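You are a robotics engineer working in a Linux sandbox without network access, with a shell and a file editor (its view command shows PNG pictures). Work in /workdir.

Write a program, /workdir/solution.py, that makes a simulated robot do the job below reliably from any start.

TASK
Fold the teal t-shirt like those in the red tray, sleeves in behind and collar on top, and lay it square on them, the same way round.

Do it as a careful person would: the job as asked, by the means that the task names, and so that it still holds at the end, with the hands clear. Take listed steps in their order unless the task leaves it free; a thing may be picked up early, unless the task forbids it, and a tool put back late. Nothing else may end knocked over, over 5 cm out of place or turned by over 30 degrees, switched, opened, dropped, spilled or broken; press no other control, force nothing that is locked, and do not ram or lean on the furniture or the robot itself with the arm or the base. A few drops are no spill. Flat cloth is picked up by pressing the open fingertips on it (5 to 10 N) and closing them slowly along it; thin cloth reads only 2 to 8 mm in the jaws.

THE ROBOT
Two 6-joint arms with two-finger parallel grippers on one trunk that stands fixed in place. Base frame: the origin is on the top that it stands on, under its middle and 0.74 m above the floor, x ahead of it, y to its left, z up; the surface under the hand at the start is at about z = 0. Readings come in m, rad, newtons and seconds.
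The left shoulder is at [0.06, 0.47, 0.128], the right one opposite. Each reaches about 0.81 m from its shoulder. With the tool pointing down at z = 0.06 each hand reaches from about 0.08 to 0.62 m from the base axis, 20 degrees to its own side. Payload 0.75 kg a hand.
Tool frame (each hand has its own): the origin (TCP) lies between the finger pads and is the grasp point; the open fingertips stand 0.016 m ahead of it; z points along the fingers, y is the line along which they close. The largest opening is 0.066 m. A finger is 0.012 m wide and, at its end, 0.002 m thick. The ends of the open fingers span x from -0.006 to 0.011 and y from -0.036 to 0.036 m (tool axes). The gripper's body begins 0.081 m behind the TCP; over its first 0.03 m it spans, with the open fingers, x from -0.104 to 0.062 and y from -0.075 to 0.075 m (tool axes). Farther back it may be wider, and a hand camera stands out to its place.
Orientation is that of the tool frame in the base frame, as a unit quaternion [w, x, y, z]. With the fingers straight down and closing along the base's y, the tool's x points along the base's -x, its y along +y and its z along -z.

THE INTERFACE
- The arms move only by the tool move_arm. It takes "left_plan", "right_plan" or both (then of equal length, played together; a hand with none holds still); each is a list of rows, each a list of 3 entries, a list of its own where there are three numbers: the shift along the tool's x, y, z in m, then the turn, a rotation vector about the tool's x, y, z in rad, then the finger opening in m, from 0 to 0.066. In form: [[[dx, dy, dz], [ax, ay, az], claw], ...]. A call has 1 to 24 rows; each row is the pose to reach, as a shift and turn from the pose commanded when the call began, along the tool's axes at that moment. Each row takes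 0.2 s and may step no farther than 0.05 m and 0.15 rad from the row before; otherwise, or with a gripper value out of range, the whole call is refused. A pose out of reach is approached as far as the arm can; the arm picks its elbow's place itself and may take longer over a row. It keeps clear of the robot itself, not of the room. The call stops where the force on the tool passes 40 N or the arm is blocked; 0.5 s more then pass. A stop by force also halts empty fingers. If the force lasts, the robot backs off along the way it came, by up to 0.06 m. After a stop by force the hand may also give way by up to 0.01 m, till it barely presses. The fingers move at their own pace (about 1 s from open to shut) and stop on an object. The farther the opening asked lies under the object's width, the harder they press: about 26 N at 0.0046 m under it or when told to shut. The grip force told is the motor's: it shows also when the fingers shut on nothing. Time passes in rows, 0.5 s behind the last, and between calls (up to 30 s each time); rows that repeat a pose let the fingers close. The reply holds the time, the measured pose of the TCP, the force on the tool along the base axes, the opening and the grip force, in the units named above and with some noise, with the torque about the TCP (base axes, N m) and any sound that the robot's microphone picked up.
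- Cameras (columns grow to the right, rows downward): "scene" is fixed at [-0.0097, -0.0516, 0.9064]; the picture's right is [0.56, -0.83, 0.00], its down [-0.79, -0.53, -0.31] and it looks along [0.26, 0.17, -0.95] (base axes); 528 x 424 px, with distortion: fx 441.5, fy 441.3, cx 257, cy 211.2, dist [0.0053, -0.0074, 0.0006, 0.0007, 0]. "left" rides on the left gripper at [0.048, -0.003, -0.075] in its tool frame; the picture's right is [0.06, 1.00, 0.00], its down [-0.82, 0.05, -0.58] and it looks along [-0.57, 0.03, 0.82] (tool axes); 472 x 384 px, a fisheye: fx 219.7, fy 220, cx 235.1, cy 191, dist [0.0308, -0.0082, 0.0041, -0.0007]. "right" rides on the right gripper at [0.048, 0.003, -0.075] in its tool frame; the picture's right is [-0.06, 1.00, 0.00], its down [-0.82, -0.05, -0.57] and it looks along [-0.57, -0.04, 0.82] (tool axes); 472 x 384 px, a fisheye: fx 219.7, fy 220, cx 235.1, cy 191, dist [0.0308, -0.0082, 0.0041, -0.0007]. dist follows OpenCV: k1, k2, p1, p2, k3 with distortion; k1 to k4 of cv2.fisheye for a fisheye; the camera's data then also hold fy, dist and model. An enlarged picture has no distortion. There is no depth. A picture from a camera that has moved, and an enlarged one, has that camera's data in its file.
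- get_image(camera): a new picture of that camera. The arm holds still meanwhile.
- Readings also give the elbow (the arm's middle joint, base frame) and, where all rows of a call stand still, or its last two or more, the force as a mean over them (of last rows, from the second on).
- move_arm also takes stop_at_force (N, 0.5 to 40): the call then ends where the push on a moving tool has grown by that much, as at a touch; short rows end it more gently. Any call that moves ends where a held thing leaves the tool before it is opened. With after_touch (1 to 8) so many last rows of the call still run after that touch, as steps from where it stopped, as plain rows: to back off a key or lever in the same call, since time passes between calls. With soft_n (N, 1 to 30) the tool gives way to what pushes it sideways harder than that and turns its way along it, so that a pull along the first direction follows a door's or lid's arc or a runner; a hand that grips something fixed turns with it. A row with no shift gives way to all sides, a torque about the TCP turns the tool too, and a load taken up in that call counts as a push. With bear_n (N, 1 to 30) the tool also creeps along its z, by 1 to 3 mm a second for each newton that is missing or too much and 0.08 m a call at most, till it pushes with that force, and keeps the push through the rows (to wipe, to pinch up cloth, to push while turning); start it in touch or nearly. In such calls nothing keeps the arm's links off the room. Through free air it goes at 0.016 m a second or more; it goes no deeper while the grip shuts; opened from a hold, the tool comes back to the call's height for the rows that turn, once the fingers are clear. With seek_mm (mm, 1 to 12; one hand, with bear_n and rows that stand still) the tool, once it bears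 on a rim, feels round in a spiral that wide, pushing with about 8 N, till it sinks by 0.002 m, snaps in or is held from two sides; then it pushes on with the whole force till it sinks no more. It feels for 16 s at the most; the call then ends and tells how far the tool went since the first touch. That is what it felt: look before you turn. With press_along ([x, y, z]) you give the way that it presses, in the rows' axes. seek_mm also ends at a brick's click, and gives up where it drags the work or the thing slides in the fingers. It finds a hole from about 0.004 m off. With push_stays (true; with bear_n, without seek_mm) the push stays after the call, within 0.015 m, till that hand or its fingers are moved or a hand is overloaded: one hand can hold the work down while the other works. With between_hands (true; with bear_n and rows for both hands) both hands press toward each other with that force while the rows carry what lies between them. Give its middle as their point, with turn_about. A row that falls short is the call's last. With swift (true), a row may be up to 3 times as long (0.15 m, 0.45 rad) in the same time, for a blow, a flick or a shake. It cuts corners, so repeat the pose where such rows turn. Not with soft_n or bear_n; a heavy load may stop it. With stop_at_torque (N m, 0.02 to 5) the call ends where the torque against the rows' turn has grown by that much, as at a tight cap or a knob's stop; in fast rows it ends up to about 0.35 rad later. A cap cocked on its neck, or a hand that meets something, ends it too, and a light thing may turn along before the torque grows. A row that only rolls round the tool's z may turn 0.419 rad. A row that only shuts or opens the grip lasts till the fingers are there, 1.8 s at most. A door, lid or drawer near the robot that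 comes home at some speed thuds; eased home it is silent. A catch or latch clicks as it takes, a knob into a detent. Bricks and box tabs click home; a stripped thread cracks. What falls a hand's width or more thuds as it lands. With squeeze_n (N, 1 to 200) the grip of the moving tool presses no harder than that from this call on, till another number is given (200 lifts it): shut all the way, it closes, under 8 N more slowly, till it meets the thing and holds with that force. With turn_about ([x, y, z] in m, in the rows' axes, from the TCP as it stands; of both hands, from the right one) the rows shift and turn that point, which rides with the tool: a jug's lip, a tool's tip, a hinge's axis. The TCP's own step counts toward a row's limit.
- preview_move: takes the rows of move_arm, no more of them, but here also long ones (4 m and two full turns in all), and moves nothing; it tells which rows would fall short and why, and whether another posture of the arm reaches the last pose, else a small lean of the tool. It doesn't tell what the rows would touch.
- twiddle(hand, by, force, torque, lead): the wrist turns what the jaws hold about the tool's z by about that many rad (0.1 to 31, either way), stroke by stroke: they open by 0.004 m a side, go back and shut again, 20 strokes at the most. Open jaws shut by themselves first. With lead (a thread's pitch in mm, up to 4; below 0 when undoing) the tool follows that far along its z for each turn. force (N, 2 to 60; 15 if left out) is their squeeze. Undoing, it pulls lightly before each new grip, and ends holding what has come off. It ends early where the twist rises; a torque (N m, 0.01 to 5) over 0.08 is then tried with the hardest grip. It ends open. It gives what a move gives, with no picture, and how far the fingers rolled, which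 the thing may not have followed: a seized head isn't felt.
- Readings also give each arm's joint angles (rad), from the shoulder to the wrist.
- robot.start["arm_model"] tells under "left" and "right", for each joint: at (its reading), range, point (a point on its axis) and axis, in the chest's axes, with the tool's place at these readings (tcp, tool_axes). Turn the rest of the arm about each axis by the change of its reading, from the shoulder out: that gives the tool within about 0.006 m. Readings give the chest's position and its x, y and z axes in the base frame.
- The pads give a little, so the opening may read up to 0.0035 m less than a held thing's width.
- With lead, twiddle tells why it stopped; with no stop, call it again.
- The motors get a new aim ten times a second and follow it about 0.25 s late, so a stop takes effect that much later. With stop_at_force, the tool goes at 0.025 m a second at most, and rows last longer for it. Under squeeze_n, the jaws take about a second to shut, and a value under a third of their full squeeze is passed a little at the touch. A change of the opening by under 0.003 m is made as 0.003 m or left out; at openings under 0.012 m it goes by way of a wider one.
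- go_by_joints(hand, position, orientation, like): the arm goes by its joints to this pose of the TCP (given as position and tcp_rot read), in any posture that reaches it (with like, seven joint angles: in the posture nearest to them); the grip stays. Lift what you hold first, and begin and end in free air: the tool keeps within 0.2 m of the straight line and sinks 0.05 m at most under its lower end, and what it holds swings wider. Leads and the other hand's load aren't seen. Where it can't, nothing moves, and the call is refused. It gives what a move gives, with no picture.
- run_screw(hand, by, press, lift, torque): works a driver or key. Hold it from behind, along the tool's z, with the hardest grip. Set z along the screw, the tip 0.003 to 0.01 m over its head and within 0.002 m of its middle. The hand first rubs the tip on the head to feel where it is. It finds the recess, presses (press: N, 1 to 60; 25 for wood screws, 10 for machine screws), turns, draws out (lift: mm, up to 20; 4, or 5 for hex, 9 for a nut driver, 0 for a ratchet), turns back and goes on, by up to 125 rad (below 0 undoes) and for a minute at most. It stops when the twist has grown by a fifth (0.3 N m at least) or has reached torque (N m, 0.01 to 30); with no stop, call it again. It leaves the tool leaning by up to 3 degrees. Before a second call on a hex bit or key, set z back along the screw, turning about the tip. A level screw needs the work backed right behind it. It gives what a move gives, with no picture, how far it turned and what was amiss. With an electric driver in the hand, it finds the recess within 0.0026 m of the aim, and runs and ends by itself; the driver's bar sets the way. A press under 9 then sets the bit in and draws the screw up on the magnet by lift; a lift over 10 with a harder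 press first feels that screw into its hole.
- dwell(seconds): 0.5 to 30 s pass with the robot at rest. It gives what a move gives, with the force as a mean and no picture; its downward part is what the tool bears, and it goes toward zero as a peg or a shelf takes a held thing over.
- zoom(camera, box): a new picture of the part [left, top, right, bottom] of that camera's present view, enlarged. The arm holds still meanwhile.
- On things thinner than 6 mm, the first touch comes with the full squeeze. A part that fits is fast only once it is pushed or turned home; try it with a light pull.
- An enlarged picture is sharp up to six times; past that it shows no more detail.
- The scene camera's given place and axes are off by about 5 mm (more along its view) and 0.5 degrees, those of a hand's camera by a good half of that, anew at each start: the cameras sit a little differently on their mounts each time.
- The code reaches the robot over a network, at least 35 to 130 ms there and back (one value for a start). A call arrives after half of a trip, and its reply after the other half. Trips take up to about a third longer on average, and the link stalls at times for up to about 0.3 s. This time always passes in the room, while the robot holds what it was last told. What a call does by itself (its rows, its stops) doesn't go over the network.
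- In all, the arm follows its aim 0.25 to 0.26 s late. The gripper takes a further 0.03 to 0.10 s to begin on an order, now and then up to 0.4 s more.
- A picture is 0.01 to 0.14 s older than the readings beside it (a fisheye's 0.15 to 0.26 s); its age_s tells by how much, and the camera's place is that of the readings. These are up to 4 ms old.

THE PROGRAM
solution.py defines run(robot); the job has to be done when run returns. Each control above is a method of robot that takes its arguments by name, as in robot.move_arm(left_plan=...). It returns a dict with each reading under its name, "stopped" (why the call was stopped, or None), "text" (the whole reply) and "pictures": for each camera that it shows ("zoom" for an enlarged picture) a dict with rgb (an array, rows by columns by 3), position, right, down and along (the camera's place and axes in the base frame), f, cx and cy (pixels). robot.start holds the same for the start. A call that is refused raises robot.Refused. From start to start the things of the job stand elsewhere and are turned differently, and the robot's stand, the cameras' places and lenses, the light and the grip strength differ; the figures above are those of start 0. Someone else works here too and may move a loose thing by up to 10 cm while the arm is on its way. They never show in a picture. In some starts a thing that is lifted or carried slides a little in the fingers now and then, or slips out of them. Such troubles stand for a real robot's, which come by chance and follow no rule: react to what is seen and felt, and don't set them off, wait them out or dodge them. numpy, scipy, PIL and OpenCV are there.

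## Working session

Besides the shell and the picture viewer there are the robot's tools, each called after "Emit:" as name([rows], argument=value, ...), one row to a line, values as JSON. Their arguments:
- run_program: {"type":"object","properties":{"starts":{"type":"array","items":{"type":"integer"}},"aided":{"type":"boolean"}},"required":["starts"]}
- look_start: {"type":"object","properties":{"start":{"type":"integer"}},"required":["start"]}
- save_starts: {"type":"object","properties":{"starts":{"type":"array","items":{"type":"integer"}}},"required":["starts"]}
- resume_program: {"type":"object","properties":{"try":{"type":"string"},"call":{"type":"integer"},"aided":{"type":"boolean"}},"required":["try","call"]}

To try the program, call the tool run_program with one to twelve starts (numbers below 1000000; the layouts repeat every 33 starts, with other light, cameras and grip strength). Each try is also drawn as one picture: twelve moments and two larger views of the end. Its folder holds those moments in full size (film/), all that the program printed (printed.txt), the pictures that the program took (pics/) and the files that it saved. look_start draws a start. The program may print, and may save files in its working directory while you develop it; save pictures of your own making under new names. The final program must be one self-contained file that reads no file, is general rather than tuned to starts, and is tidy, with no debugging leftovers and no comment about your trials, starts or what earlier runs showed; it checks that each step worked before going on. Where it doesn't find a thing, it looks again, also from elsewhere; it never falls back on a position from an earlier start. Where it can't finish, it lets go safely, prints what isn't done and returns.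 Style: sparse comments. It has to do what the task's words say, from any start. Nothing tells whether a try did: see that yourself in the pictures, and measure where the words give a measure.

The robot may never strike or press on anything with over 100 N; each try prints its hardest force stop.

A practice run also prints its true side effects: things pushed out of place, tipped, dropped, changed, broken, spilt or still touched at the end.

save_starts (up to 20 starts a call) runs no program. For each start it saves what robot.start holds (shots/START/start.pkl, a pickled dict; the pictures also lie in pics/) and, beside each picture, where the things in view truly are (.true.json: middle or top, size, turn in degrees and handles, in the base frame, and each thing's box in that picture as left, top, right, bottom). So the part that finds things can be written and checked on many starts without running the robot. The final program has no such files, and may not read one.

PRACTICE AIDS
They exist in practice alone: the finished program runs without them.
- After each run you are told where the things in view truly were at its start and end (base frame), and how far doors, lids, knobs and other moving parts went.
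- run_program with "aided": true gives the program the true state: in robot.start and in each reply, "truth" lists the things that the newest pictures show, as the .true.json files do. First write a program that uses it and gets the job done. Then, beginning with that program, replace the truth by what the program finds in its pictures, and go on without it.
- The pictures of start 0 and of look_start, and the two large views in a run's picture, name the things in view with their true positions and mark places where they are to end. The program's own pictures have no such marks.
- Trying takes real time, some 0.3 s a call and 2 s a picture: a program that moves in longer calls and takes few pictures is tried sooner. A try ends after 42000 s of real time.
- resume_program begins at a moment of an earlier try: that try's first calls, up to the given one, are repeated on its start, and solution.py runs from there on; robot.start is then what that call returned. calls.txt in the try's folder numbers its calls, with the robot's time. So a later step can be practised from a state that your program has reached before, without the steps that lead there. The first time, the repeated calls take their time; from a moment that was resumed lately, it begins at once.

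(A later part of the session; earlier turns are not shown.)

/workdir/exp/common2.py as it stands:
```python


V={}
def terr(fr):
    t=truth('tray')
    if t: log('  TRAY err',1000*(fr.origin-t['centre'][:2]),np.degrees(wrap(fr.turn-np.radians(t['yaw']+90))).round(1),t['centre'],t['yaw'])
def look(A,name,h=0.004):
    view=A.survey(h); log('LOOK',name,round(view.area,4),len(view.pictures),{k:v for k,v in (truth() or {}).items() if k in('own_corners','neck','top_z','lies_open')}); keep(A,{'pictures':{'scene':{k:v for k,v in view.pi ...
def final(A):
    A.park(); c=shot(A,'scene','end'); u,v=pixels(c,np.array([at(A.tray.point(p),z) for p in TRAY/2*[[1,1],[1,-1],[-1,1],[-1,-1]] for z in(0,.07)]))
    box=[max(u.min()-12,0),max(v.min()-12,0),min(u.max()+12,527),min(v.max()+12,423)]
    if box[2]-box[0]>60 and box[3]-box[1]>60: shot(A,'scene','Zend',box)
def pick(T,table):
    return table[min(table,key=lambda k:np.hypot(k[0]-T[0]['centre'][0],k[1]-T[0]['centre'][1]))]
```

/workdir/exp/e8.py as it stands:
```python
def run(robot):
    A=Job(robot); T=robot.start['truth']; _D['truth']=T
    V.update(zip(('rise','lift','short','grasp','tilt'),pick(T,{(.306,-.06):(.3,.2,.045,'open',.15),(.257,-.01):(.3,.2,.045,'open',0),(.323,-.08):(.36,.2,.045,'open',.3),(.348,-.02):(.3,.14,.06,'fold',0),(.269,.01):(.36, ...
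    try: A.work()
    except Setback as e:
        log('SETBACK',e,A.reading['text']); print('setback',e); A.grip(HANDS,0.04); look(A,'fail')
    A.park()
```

View /workdir/tmp/v.png

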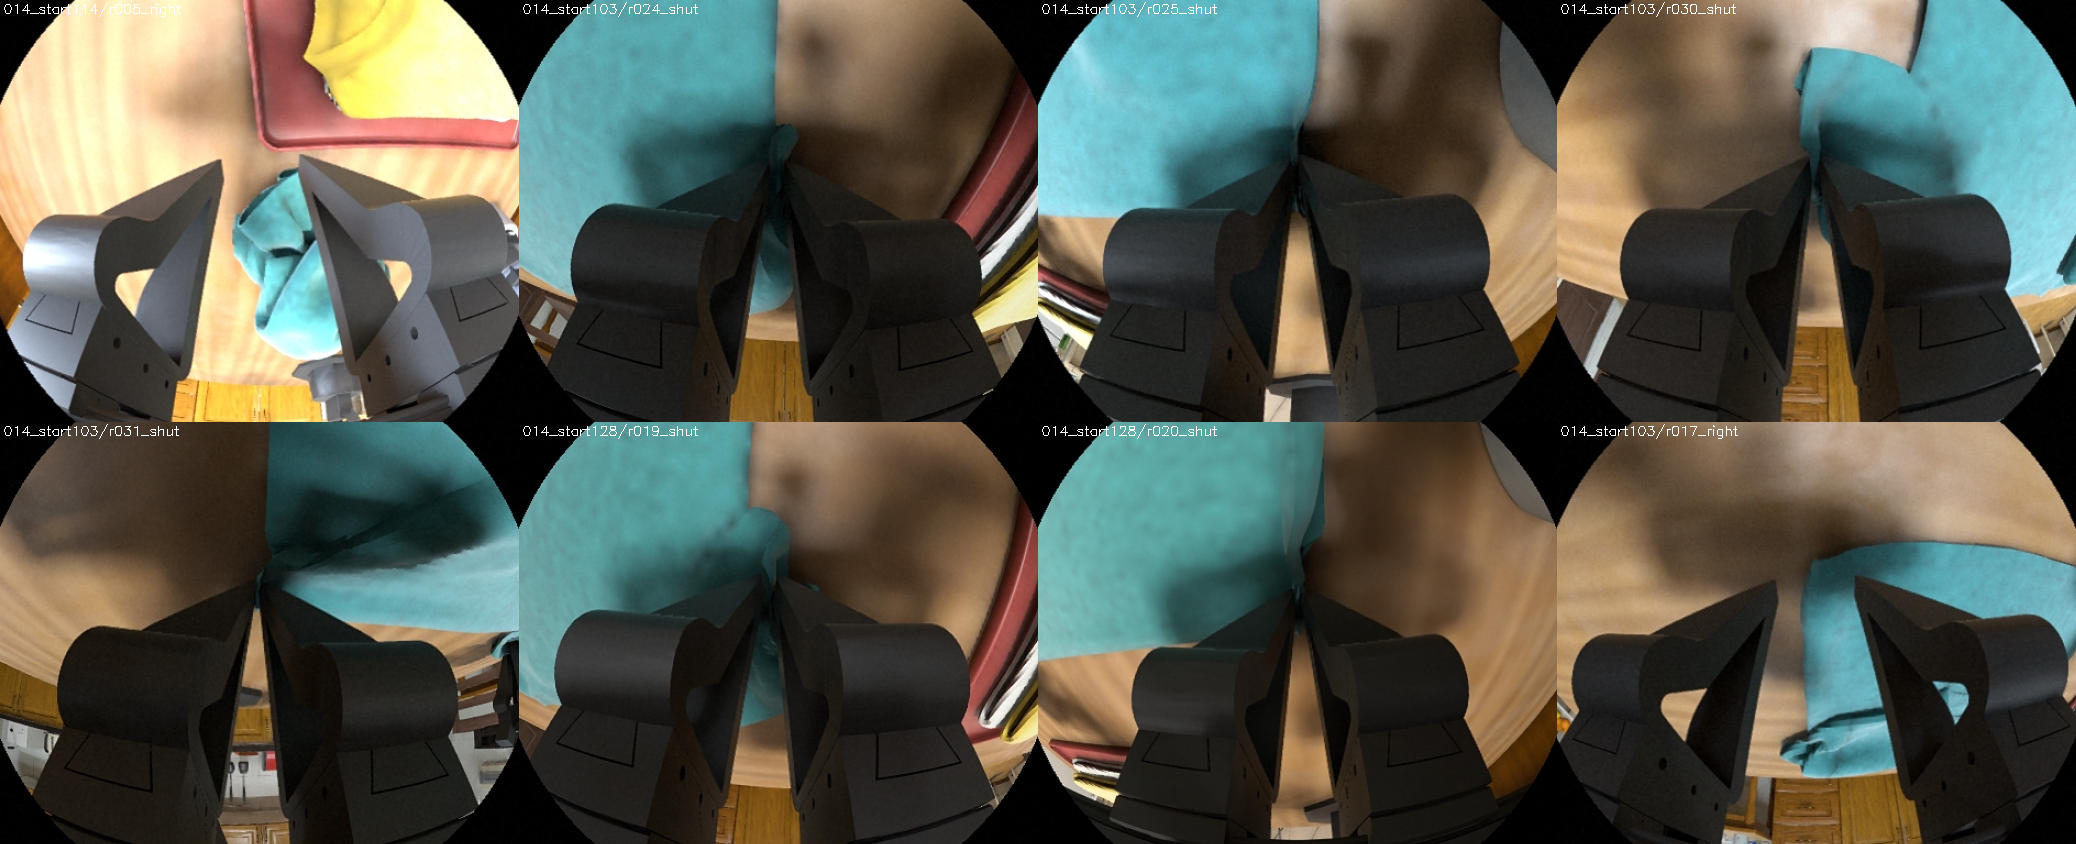

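```bash
cd /workdir; wc -l src/*.py exp/common2.py exp/e8.py; cat src/motion.py
```

```text
  144 src/base0.py
   19 src/dev.py
  131 src/hands.py
  234 src/job.py
  158 src/motion.py
   76 src/tray.py
  233 src/vision.py
   14 exp/common2.py
    7 exp/e8.py
 1016 total
import numpy as np
import cv2
from scipy import ndimage
from scipy.optimize import least_squares, minimize
from scipy.spatial.transform import Rotation, Slerp

HANDS = ("left", "right")
SHOULDER = {"left": np.array([0.06, 0.47, 0.128]), "right": np.array([0.06, -0.47, 0.128])}
UPPER_ARM, FOREARM, HAND = 0.306, 0.3, 0.2
TIP = np.array([0.004, 0, 0.016])
SQUEEZE = 15


def at(p, z):
    return np.array([p[0], p[1], z], float)


def unit(v):
    return np.asarray(v, float) / max(np.linalg.norm(v), 1e-9)


def angle(v):
    return np.arctan2(v[1], v[0])


def along(a):
    return np.array([np.cos(a), np.sin(a)])


def wrap(a, period=2 * np.pi):
    return (a + period / 2) % period - period / 2


def heading(hand, p):
    return angle(np.asarray(p)[:2] - SHOULDER[hand][:2])


def spin(axis):
    return Rotation.from_rotvec(axis).as_matrix()


def upright(yaw, lean=0.0):
    """Fingers down and closing across yaw; lean tips them toward yaw."""
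    return Rotation.from_euler("ZY", [yaw, np.pi - lean]).as_matrix()


def stiffness(hand, p):
    """Newtons that the arm presses down with at p for each metre that it is held back."""
    return np.clip(150 / np.sum((p[:2] - SHOULDER[hand][:2]) ** 2), 800, 3000)


def in_reach(hand, p, fingers):
    """Whether the arm gets to p with the fingers pointing along each row of fingers."""
    wrist = p - HAND * fingers - SHOULDER[hand]
    flat, far = np.hypot(wrist[:, 0], wrist[:, 1]), np.linalg.norm(wrist, axis=1)
    rise = np.arctan2(wrist[:, 2], flat) + np.arccos(np.clip(
        (UPPER_ARM ** 2 + far ** 2 - FOREARM ** 2) / (2 * UPPER_ARM * far), -1, 1))
    elbow = UPPER_ARM * np.c_[wrist[:, :2] * (np.cos(rise) / flat)[:, None], np.sin(rise)]
    bend = np.sum((wrist - elbow) * fingers, axis=1) / FOREARM
    return (far < 0.585) & (far > 0.16) & (bend > np.cos(1.95))


def reaching(hand, p, rot):
    """rot, tipped away from the shoulder as little as is needed to get to p."""
    if in_reach(hand, p, rot[None, :, 2])[0]:
        return rot
    side = at(along(heading(hand, p) - np.pi / 2), 0)
    turns = Rotation.from_rotvec(np.arange(0, 1.9, 0.01)[:, None] * side)
    fingers = turns.apply(rot[:, 2])
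    good = in_reach(hand, p, fingers)
    best = np.argmax(good) if good.any() else np.argmax(fingers @ (p - SHOULDER[hand]))
    return turns[int(best)].as_matrix() @ rot


def pinch_pose(hand, xy, closing, least_lean=0.0, tilt=(0, 0, 0)):
    """The orientation nearest to the wanted closing line that sets both fingertips down at xy."""
    ahead = heading(hand, xy)
    off = wrap(angle(closing) - np.pi / 2 - ahead, np.pi)
    leans = np.arange(least_lean, 0.8, 0.02)
    for share in np.linspace(1, 0, 11):
        yaw = ahead + off * share
        fingers = np.c_[np.sin(leans)[:, None] * along(yaw), -np.cos(leans)] @ spin(tilt).T
        good = in_reach(hand, at(xy, 0.04), fingers) & (leans < max(0.8 - 0.25 * share, least_lean + 0.2))
        if good.any():
            return spin(tilt) @ upright(yaw, leans[np.argmax(good)])
    return None


class Arms:
    def __init__(self, robot):
        self.robot, self.reading = robot, robot.start
        self.aim, self.rot, self.claw = {}, {}, {}
        for hand in HANDS:
            self.resync(hand)
            self.claw[hand] = min(self.width(hand), 0.066)

    def place(self, hand):
        return np.array(self.reading[hand + "_position"])

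    def facing(self, hand):
        return Rotation.from_quat(np.roll(self.reading[hand + "_tcp_rot"], -1)).as_matrix()

    def width(self, hand):
        return self.reading[hand + "_grip_width"]

    def force(self, hand):
        return np.array(self.reading[hand + "_force"])

    def resync(self, hand):
        self.aim[hand], self.rot[hand] = self.place(hand), self.facing(hand)

    def play(self, rows, **options):
        """Runs rows of (place, orientation, opening) for each hand; False if they were cut short."""
        for first in range(0, len(next(iter(rows.values()))), 24):
            part = {hand: rows[hand][first:first + 24] for hand in rows}
            plans = {hand + "_plan": [[(self.rot[hand].T @ (p - self.aim[hand])).tolist(),
                                       Rotation.from_matrix(self.rot[hand].T @ rot).as_rotvec().tolist(),
                                       float(claw)] for p, rot, claw in part[hand]] for hand in part}
            self.reading = self.robot.move_arm(**plans, **options)
            for hand in part:
                self.aim[hand], self.rot[hand], self.claw[hand] = part[hand][-1]
            log_move(self, part)  #DEV
            if self.reading["stopped"]:
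                for hand in part:
                    self.resync(hand)
                return False
        return True

    def route(self, ways, step=0.047):
        """Rows through each hand's waypoints (place, orientation, opening); None keeps an entry."""
        count = max(len(way) for way in ways.values())
        dense, cost = {}, np.full(6 * count, 1e-6)
        for hand, way in ways.items():
            last = (self.aim[hand], self.rot[hand], self.claw[hand])
            poses = [last]
            for point in list(way) + [(None, None, None)] * (count - len(way)):
                p, rot, claw = (old if new is None else new for old, new in zip(last, point))
                p, turn = np.asarray(p, float), Rotation.from_matrix(last[1].T @ rot).as_rotvec()
                for t in np.arange(1, 7) / 6:
                    q = last[0] + (p - last[0]) * t
                    poses.append((q, reaching(hand, q, last[1] @ spin(turn * t)), claw))
                last = (p, rot, claw)
            places, rots = np.array([p[0] for p in poses]), Rotation.from_matrix([p[1] for p in poses])
            cost = np.maximum.reduce([cost, np.linalg.norm(np.diff(places, axis=0), axis=1) / step,
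                                      (rots[:-1].inv() * rots[1:]).magnitude() / max(0.145, 3 * step)])
            dense[hand] = places, rots, [p[2] for p in poses]
        clock = np.r_[0, np.cumsum(cost)]
        ticks = np.linspace(0, clock[-1], int(np.ceil(clock[-1])) + 1)[1:]
        return {hand: list(zip(np.stack([np.interp(ticks, clock, c) for c in places.T], axis=1),
                               Slerp(clock, rots)(ticks).as_matrix(),
                               [claws[i] for i in np.searchsorted(clock, ticks)]))
                for hand, (places, rots, claws) in dense.items()}

    def move(self, ways, step=0.047, **options):
        return self.play(self.route(ways, step), **options)

    def grip(self, hands, claw):
        return self.play({hand: [(self.aim[hand], self.rot[hand], claw)] for hand in hands}, squeeze_n=SQUEEZE)
```

```bash
cd /workdir; cat src/dev.py src/vision.py
```

```text
import time as _time, pickle as _pickle, builtins as _builtins
_D={'f':None,'n':0,'t0':_time.time(),'truth':None}
def log(*a):
    if _D['f'] is None: _D['f']=open('log.txt','w')
    with np.printoptions(precision=3,suppress=True,linewidth=200): _builtins.print(*a,file=_D['f'],flush=True)
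def log_move(s,part):
    L=s.reading; _D['calls']=_D.get('calls',0)+1
    log(f"  mv{_D['calls']} t={L['time_s']} w={_time.time()-_D['t0']:.0f} n={len(next(iter(part.values())))}",L['stopped'] or '',
        *[f"| {h[0]} {np.round(s.place(h),3).tolist()} e{np.round(1000*(s.place(h)-s.aim[h])).astype(int).tolist()} r{np.degrees(Rotation.from_matrix(s.facing(h)@s.rot[h].T).magnitude()):.0f} F{np.round(s.force(h)).astype(int).tolist()} g{1000*s.width(h):.1f}/{L[h+'_grip_force']:.0f}" for h in part])
    if L['stopped'] or any(np.linalg.norm(s.place(h)-s.aim[h])>0.022 for h in part): log('   TEXT',L['text'].split('time_s')[0][:400],L['text'][-300:].replace(chr(10),' '))
def keep(arms,r,name):
    _D['n']+=1; _D['calls']=_D.get('calls',0)+1; _D['truth']=r.get('truth')
    r=dict(r); r['pictures']={k:{a:b for a,b in p.items() if a!='masks'} for k,p in r['pictures'].items()}; r['readings']={k:v for k,v in arms.reading.items() if k not in('pictures','truth','text')}
    _pickle.dump(r,open(f"r{_D['n']:03d}_{name}.pkl",'wb'))
    log(f"  pic{_D['n']} call{_D['calls']} {name}")
def shot(arms,cam,name=None,box=None):
    r=arms.robot.get_image(camera=cam) if box is None else arms.robot.zoom(camera=cam,box=[int(x) for x in box])
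    keep(arms,r,name or cam); return r['pictures'][cam if box is None else 'zoom']
def truth(name='teal'): return ([t for t in _D['truth'] or [] if name in t['name']]+[None])[0]


CELL = 0.002
CORNER = np.array([-0.1, -0.64])
GRID = CORNER + CELL * np.stack(np.meshgrid(np.arange(440), np.arange(640), indexing="ij"), axis=-1)

# Half of the shirt's outline from the hem's middle to the neck: across, then up.
PATTERN = np.array([[0, 0], [0.158, 0], [0.159, 0.255], [0.204, 0.252], [0.245, 0.336],
                    [0.128, 0.397], [0.06, 0.424], [0.05, 0.436], [0.025, 0.427], [0, 0.425]])
HALF, SHOULDER_TOP, LENGTH = PATTERN[1, 0], PATTERN[5, 1], PATTERN[-1, 1]


class Frame:
    """A place and direction on the table, with coordinates across (to the left) and up."""

    def __init__(self, origin, turn):
        self.origin, self.turn = np.asarray(origin, float), turn
        self.up, self.across = along(turn), along(turn + np.pi / 2)

    def point(self, p):
        return self.origin + np.asarray(p, float) @ np.array([self.across, self.up])

    def local(self, p):
        return (np.asarray(p, float) - self.origin) @ np.array([self.across, self.up]).T


def pixels(picture, points):
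    d = points - picture["position"]
    x, y, z = d @ picture["right"], d @ picture["down"], d @ picture["along"]
    k = picture.get("dist")
    if picture.get("model") == "fisheye":
        r = np.hypot(x, y) + 1e-9
        t = np.arctan2(r, z)
        scale = np.where(t < 1.1, t * np.polyval([*k[3::-1], 1], t * t) / r, 1e3)
    else:
        scale = 1 / np.maximum(z, 1e-3)
        if k is not None:
            scale = scale * np.polyval([k[1], k[0], 1], np.minimum((x * x + y * y) * scale ** 2, 1))
    return ((picture["cx"] + picture["f"] * x * scale).astype(np.float32),
            (picture["cy"] + picture.get("fy", picture["f"]) * y * scale).astype(np.float32))


def project(picture, layer, points, height):
    u, v = pixels(picture, np.concatenate([points, np.full(points.shape[:-1] + (1,), height)], axis=-1))
    return cv2.remap(layer.astype(np.float32), u, v, cv2.INTER_LINEAR)


def opened(mask, size):
    return cv2.morphologyEx(mask.astype(np.uint8), cv2.MORPH_OPEN, np.ones((size, size))) > 0


def grown(mask, size):
    return cv2.dilate(mask.astype(np.uint8), cv2.getStructuringElement(cv2.MORPH_ELLIPSE, (size, size))) > 0


def fingers(picture):
    """Where the fingers lie in a hand's picture."""
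    rows, columns = np.indices(picture["rgb"].shape[:2])
    if "opening" not in picture:
        return rows < 0
    outward = np.abs(columns - picture["cx"]) - 1170 * picture["opening"]
    return (rows > picture["cy"] - 60 + 0.2 * outward) & (outward > 0.12 * (rows - picture["cy"]) - 6)


def colours(picture):
    """Masks of the picture: teal, red, yellow, and what the robot's own dark parts don't hide."""
    if "masks" not in picture:
        r, g, b = np.moveaxis(np.log(cv2.GaussianBlur(picture["rgb"].astype(np.float32), (0, 0), 0.8) + 4), -1, 0)
        cool, blue = g - r, b - g
        teal = opened((cool > 0.15) & (cool - blue > 0.2) & (blue > -0.25) & (g > np.log(24)), 2)
        hidden = opened(~teal & (g < np.log(125)) & ((cool + blue > -0.16) | (g < np.log(22))), 5)
        picture["masks"] = {"teal": teal, "seen": (teal | ~grown(hidden, 5)) & ~fingers(picture),
                            "red": opened((cool - 0.8 * blue < -0.18) & (blue > -0.25), 2),
                            "yellow": opened((blue < -0.35) & (cool > 0.05 + 0.3 * blue), 2)}
    return picture["masks"]


def signs(picture, points, height, colour="teal"):
    """Over points at a height: 1 where the colour is, -1 where it isn't, 0 where that isn't seen."""
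    masks = colours(picture)
    return project(picture, masks["seen"] * (2.0 * masks[colour] - 1), points, height)


def sample(raster, points):
    index = (np.asarray(points) - CORNER) / CELL
    return ndimage.map_coordinates(raster, np.moveaxis(index, -1, 0), order=1, mode="nearest")


def largest(mask):
    labels, count = ndimage.label(mask)
    return labels == 1 + np.argmax(np.bincount(labels.ravel(), minlength=2)[1:]) if count else mask


def shift_to_match(raster, picture, spot, height, spread, limit):
    """How far the picture shows the raster's teal shape around spot shifted, and how well they agree."""
    inner, outer = int(2.2 * spread / CELL), int(limit / CELL)
    steps = np.arange(-inner - outer, inner + outer + 1) * CELL
    offsets = np.stack(np.meshgrid(steps, steps, indexing="ij"), axis=-1)
    middle = offsets[outer:-outer, outer:-outer]
    wanted = (sample(raster, spot + middle) * np.exp(-(middle ** 2).sum(-1) / (2 * spread ** 2))).astype(np.float32)
    seen = signs(picture, spot + offsets, height)
    overlap = cv2.matchTemplate(np.abs(seen), np.abs(wanted), cv2.TM_CCORR) / np.abs(wanted).sum()
    agreement = cv2.matchTemplate(seen, wanted, cv2.TM_CCORR) / np.abs(wanted).sum() / (overlap + 0.01)
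    shifts = offsets[inner:-inner, inner:-inner]
    best = np.unravel_index(np.argmax(agreement - 0.06 * (shifts ** 2).sum(-1) / limit ** 2), agreement.shape)
    return shifts[best], agreement[best]


def turned(picture, turn):
    rot = Rotation.from_rotvec(turn)
    return dict(picture, **{axis: rot.apply(picture[axis]) for axis in ("right", "down", "along")})


class View:
    """The table from above, put together from pictures."""

    def __init__(self, picture, height=0.004):
        self.height, self.pictures = height, [picture]
        self.teal = signs(picture, GRID, height)
        self.trace()

    def add(self, picture):
        """Fills unseen parts from a hand's picture, whose aim is first matched to what is known."""
        border = grown(self.shape, 31) & grown(~self.shape, 31) & (np.abs(self.teal) > 0.9)
        if border.sum() > 300:
            points, known = GRID[border][None, ::5], self.teal[border][::5]
            masks = colours(picture)
            layer = masks["seen"] * (2.0 * masks["teal"] - 1)
            turn = np.zeros(3)
            for blur in (8, 2):
                soft, seen = (cv2.GaussianBlur(m.astype(np.float32), (0, 0), blur) for m in (layer, masks["seen"]))

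                def mismatch(t):
                    camera = turned(picture, t)
                    cover = project(camera, seen, points, self.height)[0]
                    return (t @ t - project(camera, soft, points, self.height)[0] @ known / (cover.sum() + 20))

                turn = minimize(mismatch, turn, method="Nelder-Mead", options={
                    "initial_simplex": turn + np.r_[np.zeros((1, 3)), np.eye(3) * blur * 0.005],
                    "xatol": 1e-3, "fatol": 1e-3}).x
            picture = turned(picture, turn)
        self.pictures.append(picture)
        self.teal = np.clip(self.teal + 2 * (1 - np.abs(self.teal)) * signs(picture, GRID, self.height), -1, 1)
        self.trace()

    def trace(self):
        self.shape = ndimage.binary_fill_holes(largest(opened(self.teal > 0.05, 2)))
        self.area = self.shape.sum() * CELL ** 2
        unseen = opened(~self.shape & (self.teal > -0.5), 3)
        self.sign = np.where(self.shape, 1, np.where(unseen, 0, -1)).astype(np.float32)
        rim = self.shape & grown(~self.shape, 3)
        self.cut = GRID[rim & grown(unseen, 5)]
        self.outline = GRID[rim]
        mask = self.shape.astype(np.uint8)
        self.depth = CELL * np.where(self.shape, cv2.distanceTransform(mask, cv2.DIST_L2, 5) - 0.5,
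                                     0.5 - cv2.distanceTransform(1 - mask, cv2.DIST_L2, 5))

    def layer(self, pick):
        """pick(picture) over the table, from the first picture that sees each place."""
        out, todo = np.zeros(self.shape.shape, np.float32), np.ones(self.shape.shape, bool)
        for picture in self.pictures:
            here = todo & (project(picture, colours(picture)["seen"], GRID, self.height) > 0.9)
            out[here] = project(picture, pick(picture), GRID, self.height)[here]
            todo &= ~here
        return out

    def edge(self, start, direction):
        """Where the way from start along direction leaves the cloth."""
        way = start + np.arange(0, 0.5, 0.001)[:, None] * direction
        return way[np.argmax(sample(self.depth, way) < 0)]


def stitches(corners, pitch=0.008):
    """Points along a half outline and its mirror image."""
    points = np.concatenate([np.linspace(a, b, int(np.linalg.norm(b - a) / pitch) + 1, endpoint=False)
                             for a, b in zip(corners[:-1], corners[1:])])
    return np.r_[points, points * [-1, 1]]


HEM_PART = stitches(np.r_[PATTERN[:2], [[HALF, 0.17]]])
TOP_PART = stitches(PATTERN[5:])


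def misfit(view, frame, points):
    return np.abs(sample(view.depth, frame.point(points)))


def fit(view, frame, points):
    found = least_squares(lambda q: sample(view.depth, Frame(q[:2], q[2]).point(points)),
                          [*frame.origin, frame.turn], loss="cauchy", f_scale=0.003,
                          x_scale=[0.01, 0.01, 0.05], max_nfev=25)
    return Frame(found.x[:2], found.x[2])


def find_hem(view):
    """The shirt's frame from its hem and sides, and the share of them that the outline shows."""
    contour = max(cv2.findContours(view.shape.astype(np.uint8), cv2.RETR_EXTERNAL, cv2.CHAIN_APPROX_NONE)[0], key=len)
    corners = CORNER + CELL * cv2.approxPolyDP(cv2.convexHull(contour), 0.006 / CELL, True)[:, 0, ::-1]
    middle = GRID[view.shape].mean(axis=0)
    guesses = []
    for a in corners:
        for b in corners:
            frame = Frame((a + b) / 2, angle(b - a) - np.pi / 2)
            if abs(np.linalg.norm(b - a) - 2 * HALF) < 0.06 and frame.local(middle)[1] > 0:
                guesses.append((np.minimum(misfit(view, frame, HEM_PART), 0.03).mean(), frame))
    best = None, 0.0
    for _, frame in sorted(guesses, key=lambda guess: guess[0])[:4]:
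        frame = fit(view, frame, HEM_PART)
        share = np.mean(np.exp(-(misfit(view, frame, HEM_PART) / 0.012) ** 2))
        if share > best[1]:
            best = frame, share
    return best


def find_ends(view):
    """The two points of the outline that lie farthest apart."""
    hull = cv2.convexHull(view.outline.astype(np.float32))[:, 0].astype(float)
    far = np.linalg.norm(hull[:, None] - hull, axis=-1)
    return hull[list(np.unravel_index(np.argmax(far), far.shape))]


def beyond(frame, size, points):
    """How far the points lie outside the rectangle of that size around the frame's origin."""
    return (np.abs(frame.local(points)) - np.asarray(size) / 2).max(axis=-1)


def rectangle(outline, turn):
    """The rectangle that most of the outline follows: its middle's frame, and its width and length."""
    span = np.percentile(Frame((0, 0), turn).local(outline), [5, 95], axis=0)
    guess = [*Frame((0, 0), turn).point(span.mean(axis=0)), turn, *(span[1] - span[0])]
    q = least_squares(lambda q: beyond(Frame(q[:2], q[2]), q[3:], outline), guess, loss="soft_l1",
                      f_scale=0.004, x_scale=[0.01, 0.01, 0.05, 0.01, 0.01], max_nfev=40).x
    return Frame(q[:2], q[2]), q[3:]
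```

```bash
cd /workdir; cat src/tray.py src/hands.py
```

```text
TRAY, RIM = np.array([0.245, 0.29]), 0.012
PILE, PILE_TOP = np.array([0.185, 0.218]), 0.046


def rim_points(picture):
    """The tray's outer edge, where the picture shows it against the table."""
    red = signs(picture, GRID, RIM, "red")
    shape = largest(grown(red > 0.05, 9)) & (red > 0.05)
    if shape.sum() < 100:
        return np.zeros((0, 2))
    hull = cv2.convexHull(np.argwhere(shape)[:, ::-1].astype(np.int32))
    inside = cv2.fillConvexPoly(np.zeros(shape.shape, np.uint8), hull, 1) > 0
    cloth = (signs(picture, GRID, RIM, "yellow") > 0) | (signs(picture, GRID, RIM) > 0)
    clear = ~shape & grown(~inside, 5) & (red < -0.05) & ~grown(cloth, 3)
    return GRID[shape & grown(clear, 3) & ~grown(opened(np.abs(red) < 0.05, 2), 7)]


def adjusted(picture, error):
    """The picture with its camera's usual errors of turn and place applied so many times."""
    turn = (0.05 if "opening" in picture else 0.009) * error[:3]
    return dict(turned(picture, turn), position=picture["position"] + 0.005 * error[3:])


def fit_tray(pictures):
    """The tray's frame (either way round), the first picture put right, and the rim's share that it shows."""
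    rims = [rim_points(picture) for picture in pictures]
    if len(rims[0]) < 100:
        return None, pictures[0], 0.0
    axes = [np.array([picture[axis] for axis in ("right", "down", "along")]) for picture in pictures]
    rays = [(np.c_[rim, np.full(len(rim), RIM)] - picture["position"]) @ axis.T
            for rim, picture, axis in zip(rims, pictures, axes)]

    def gaps(q, i):
        camera = adjusted(pictures[i], q[3 + 6 * i:9 + 6 * i])
        ray = rays[i] @ np.array([camera[axis] for axis in ("right", "down", "along")])
        points = camera["position"][:2] + ray[:, :2] * (RIM - camera["position"][2]) / ray[:, 2:]
        return beyond(Frame(q[:2], q[2]), TRAY - CELL, points)

    def solve(q, reach):
        def misses(q):
            rim = [np.arctan(gaps(q, i) / reach) * min(reach, 0.01) / 0.003 for i in range(len(q) // 6)]
            return np.concatenate(rim + [q[3:]])
        return least_squares(misses, q, x_scale=np.r_[0.01, 0.01, 0.05, np.ones(len(q) - 3)], max_nfev=30)

    middle, _, turn = cv2.minAreaRect(rims[0].astype(np.float32))
    q = min((solve(np.r_[middle, np.radians(turn + quarter), np.zeros(6)], 0.01) for quarter in (0, 90)),
            key=lambda found: found.cost).x
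    q = solve(solve(np.r_[q, np.zeros(6 * len(pictures) - 6)], 0.015).x, 0.003).x
    share = np.sum(np.abs(gaps(q, 0)) < 0.003) * CELL / (1.8 * TRAY.sum())
    log('  tray', q[:2], np.degrees(q[2]).round(1), q[3:], [len(rim) for rim in rims], round(share, 2))  #DEV
    return Frame(q[:2], q[2]), adjusted(pictures[0], q[3:9]), share


def creases(picture, frame, height, reach=0.13):
    """Points in the frame, and how much darker each is than its surroundings."""
    steps = np.arange(-reach, reach, CELL)
    points = np.stack(np.meshgrid(steps, steps, indexing="ij"), axis=-1)
    light = project(picture, np.log(picture["rgb"].sum(axis=-1) + 12.0), frame.point(points), height)
    light = cv2.GaussianBlur(light, (0, 0), 0.8)
    return points, cv2.morphologyEx(light, cv2.MORPH_BLACKHAT, cv2.getStructuringElement(cv2.MORPH_ELLIPSE, (9, 9)))


def neckline(picture, frame, height):
    """How clearly a front neckline shows at the frame's upper end, and where its middle is across."""
    points, dark = creases(picture, frame, height)
    turns = np.linspace(-1.15, 1.15, 21)
    scores = {}
    for across in np.arange(-0.024, 0.025, 0.002):
        for up in np.arange(0.07, 0.115, 0.002):
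            arc = np.c_[across + 0.056 * np.sin(turns), up - 0.058 * np.cos(turns)]
            line = ndimage.map_coordinates(dark, ((arc - points[0, 0]) / CELL).T, order=1)
            scores[across, up] = np.mean(np.sort(line)[:15])
    best = max(scores, key=scores.get)
    return scores[best], best


SIDE = {"left": 1, "right": -1}
PARK = {"left": (0.25, 0.48, 0.2), "right": (0.25, -0.52, 0.2)}


class Setback(Exception):
    pass


class Hands(Arms):
    def picture(self, camera):
        reply = self.robot.get_image(camera=camera)
        picture = dict(reply["pictures"][camera])
        if camera in HANDS:
            picture["opening"] = self.width(camera)
        keep(self, dict(reply, pictures={camera: picture}), camera)  #DEV
        return picture

    def rise(self, hand, height):
        return at(self.aim[hand], max(self.aim[hand][2], height)), None, None

    def park(self, hands=HANDS):
        away = [hand for hand in hands if np.linalg.norm(self.aim[hand] - PARK[hand]) > 0.02]
        if away:
            self.move({hand: [self.rise(hand, 0.13), (PARK[hand], upright(0), None)] for hand in away})

    def peer(self, hand, spot, height=0.3):
        """A picture from the hand's camera, looking down on spot past the fingers."""
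        yaw = heading(hand, spot)
        place = at(spot - 0.01 * along(yaw), height)
        rot = reaching(hand, place, upright(yaw))
        place[:2] -= height * rot[:2, 2] / -rot[2, 2] * 0.6
        self.move({hand: [self.rise(hand, 0.15), (place, upright(yaw), 0.066)]})
        return self.picture(hand)

    def survey(self, height=0.004):
        self.park()
        view = View(self.picture("scene"), height)
        for _ in range(3):
            if len(view.cut) < 8:
                break
            spot = view.cut[np.argmin(np.linalg.norm(view.cut - view.cut.mean(axis=0), axis=1))]
            spot = spot + 0.03 * unit(spot - GRID[view.shape].mean(axis=0))
            hand = "left" if spot[1] > 0 else "right"
            self.park([other for other in HANDS if other != hand])
            view.add(self.peer(hand, spot))
        return view

    def pinch(self, view, spots, opening, floor=0.0, clear=0.08, lean=0.0, skew=0.0, tilt=(0, 0, 0)):
        """Pinches the cloth at each hand's (spot, closing line); gives how far from the spots the tips got."""
        rots = {hand: pinch_pose(hand, *spots[hand], lean - SIDE[hand] * skew, tilt) for hand in spots}
        if any(rot is None for rot in rots.values()):
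            raise Setback("the cloth is out of reach")
        self.park([hand for hand in HANDS if hand not in spots])
        tips = {hand: spots[hand][0] for hand in spots}

        def tcp(hand, height):
            return at(tips[hand], floor + height) - rots[hand] @ TIP

        def press(hands):
            give = {hand: min(0.008, 10 / stiffness(hand, tips[hand])) for hand in hands}
            self.move({hand: [(tcp(hand, 0.012), None, None), (tcp(hand, 0.003 - give[hand]), None, None)]
                       for hand in hands}, step=0.015)
            excess = {hand: self.place(hand)[2] - self.aim[hand][2] - give[hand] for hand in hands}
            amiss = [hand for hand in hands if not -0.0015 < excess[hand] < 8 / stiffness(hand, tips[hand])]
            if amiss:
                self.move({hand: [(self.aim[hand] + [0, 0, excess[hand] - 0.001], None, None)] for hand in amiss})
            self.grip(hands, 0.0)

        self.move({hand: [self.rise(hand, floor + clear + 0.02), (tcp(hand, clear), rots[hand], opening),
                          (tcp(hand, 0.022 + 2 * (view.height - floor)), None, None)] for hand in spots})
        for hand in spots:
            shift, agreement = shift_to_match(view.sign, self.picture(hand), tips[hand], view.height, 0.022, 0.036)
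            log('  aim', hand, tips[hand], shift, round(float(agreement), 2))  #DEV
            if agreement < 0.55:
                raise Setback("the cloth is not where it was seen")
            # The soft joints trail sideways as they did on the way, and give outward under the press.
            out, lag = along(heading(hand, tips[hand])), (self.place(hand) - self.aim[hand])[:2]
            tips[hand] = tips[hand] + shift - 0.6 * (lag - out * (lag @ out)) - 0.004 * out
        press(spots)
        empty = [hand for hand in spots if not self.holding([hand])]
        if empty:
            self.move({hand: [(tcp(hand, 0.02), rots[hand], None)] for hand in empty})
            self.grip(empty, min(opening + 0.016, 0.066))
            press(empty)
        for hand in spots: shot(self, hand, 'shut')  #DEV
        if not self.holding(spots):
            raise Setback("the fingers shut on nothing")
        return {hand: self.place(hand)[:2] + (rots[hand] @ TIP)[:2] - spots[hand][0] for hand in spots}

    def holding(self, hands):
        return all(self.width(hand) > 0.0008 and self.reading[hand + "_grip_force"] > 4 for hand in hands)

    def tip(self, hand):
        return self.aim[hand] + self.rot[hand] @ TIP

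    def carry(self, ways, step=0.047):
        """Moves the fingertips through (place, orientation) with the cloth in them."""
        rows = {}
        for hand, way in ways.items():
            rot, rows[hand] = self.rot[hand], []
            for place, turn in way:
                rot = rot if turn is None else turn
                rows[hand].append((place - reaching(hand, place - rot @ TIP, rot) @ TIP, rot, None))
        if not self.move(rows, step) or not self.holding(ways):
            raise Setback("the cloth slipped")

    def grasp_line(self):
        """The direction in which the two hands' line faces, and each hand's yaw against it."""
        facing = angle(self.tip("left") - self.tip("right")) - np.pi / 2
        return wrap(facing), {hand: angle(self.rot[hand][:, 1]) - np.pi / 2 - facing for hand in HANDS}

    def tow(self, gap, yaws, way, lean=0.0, step=0.047):
        """Carries the cloth with the hands a gap apart through (middle, height, facing, tilt)."""
        ways = {hand: [] for hand in HANDS}
        for hand in HANDS:
            ahead = heading(hand, self.aim[hand])
            yaw = ahead + wrap(self.grasp_line()[0] + yaws[hand] - ahead) - self.grasp_line()[0]
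            for middle, height, facing, tilt in way:
                across = along(facing + np.pi / 2)
                place = middle + SIDE[hand] * gap / 2 * across
                ahead = heading(hand, place)
                rot = upright(np.clip(facing + yaw, ahead - 2.3, ahead + 2.3), lean)
                ways[hand].append((at(place, height), spin(tilt * at(across, 0)) @ rot))
        self.carry(ways, step)

    def release(self, hands, opening=0.024):
        """Opens the fingers and draws them out of the cloth."""
        self.grip(hands, opening)
        self.move({hand: [(self.aim[hand] - 0.04 * self.rot[hand][:, 2], None, None)] for hand in hands}, step=0.025)
```

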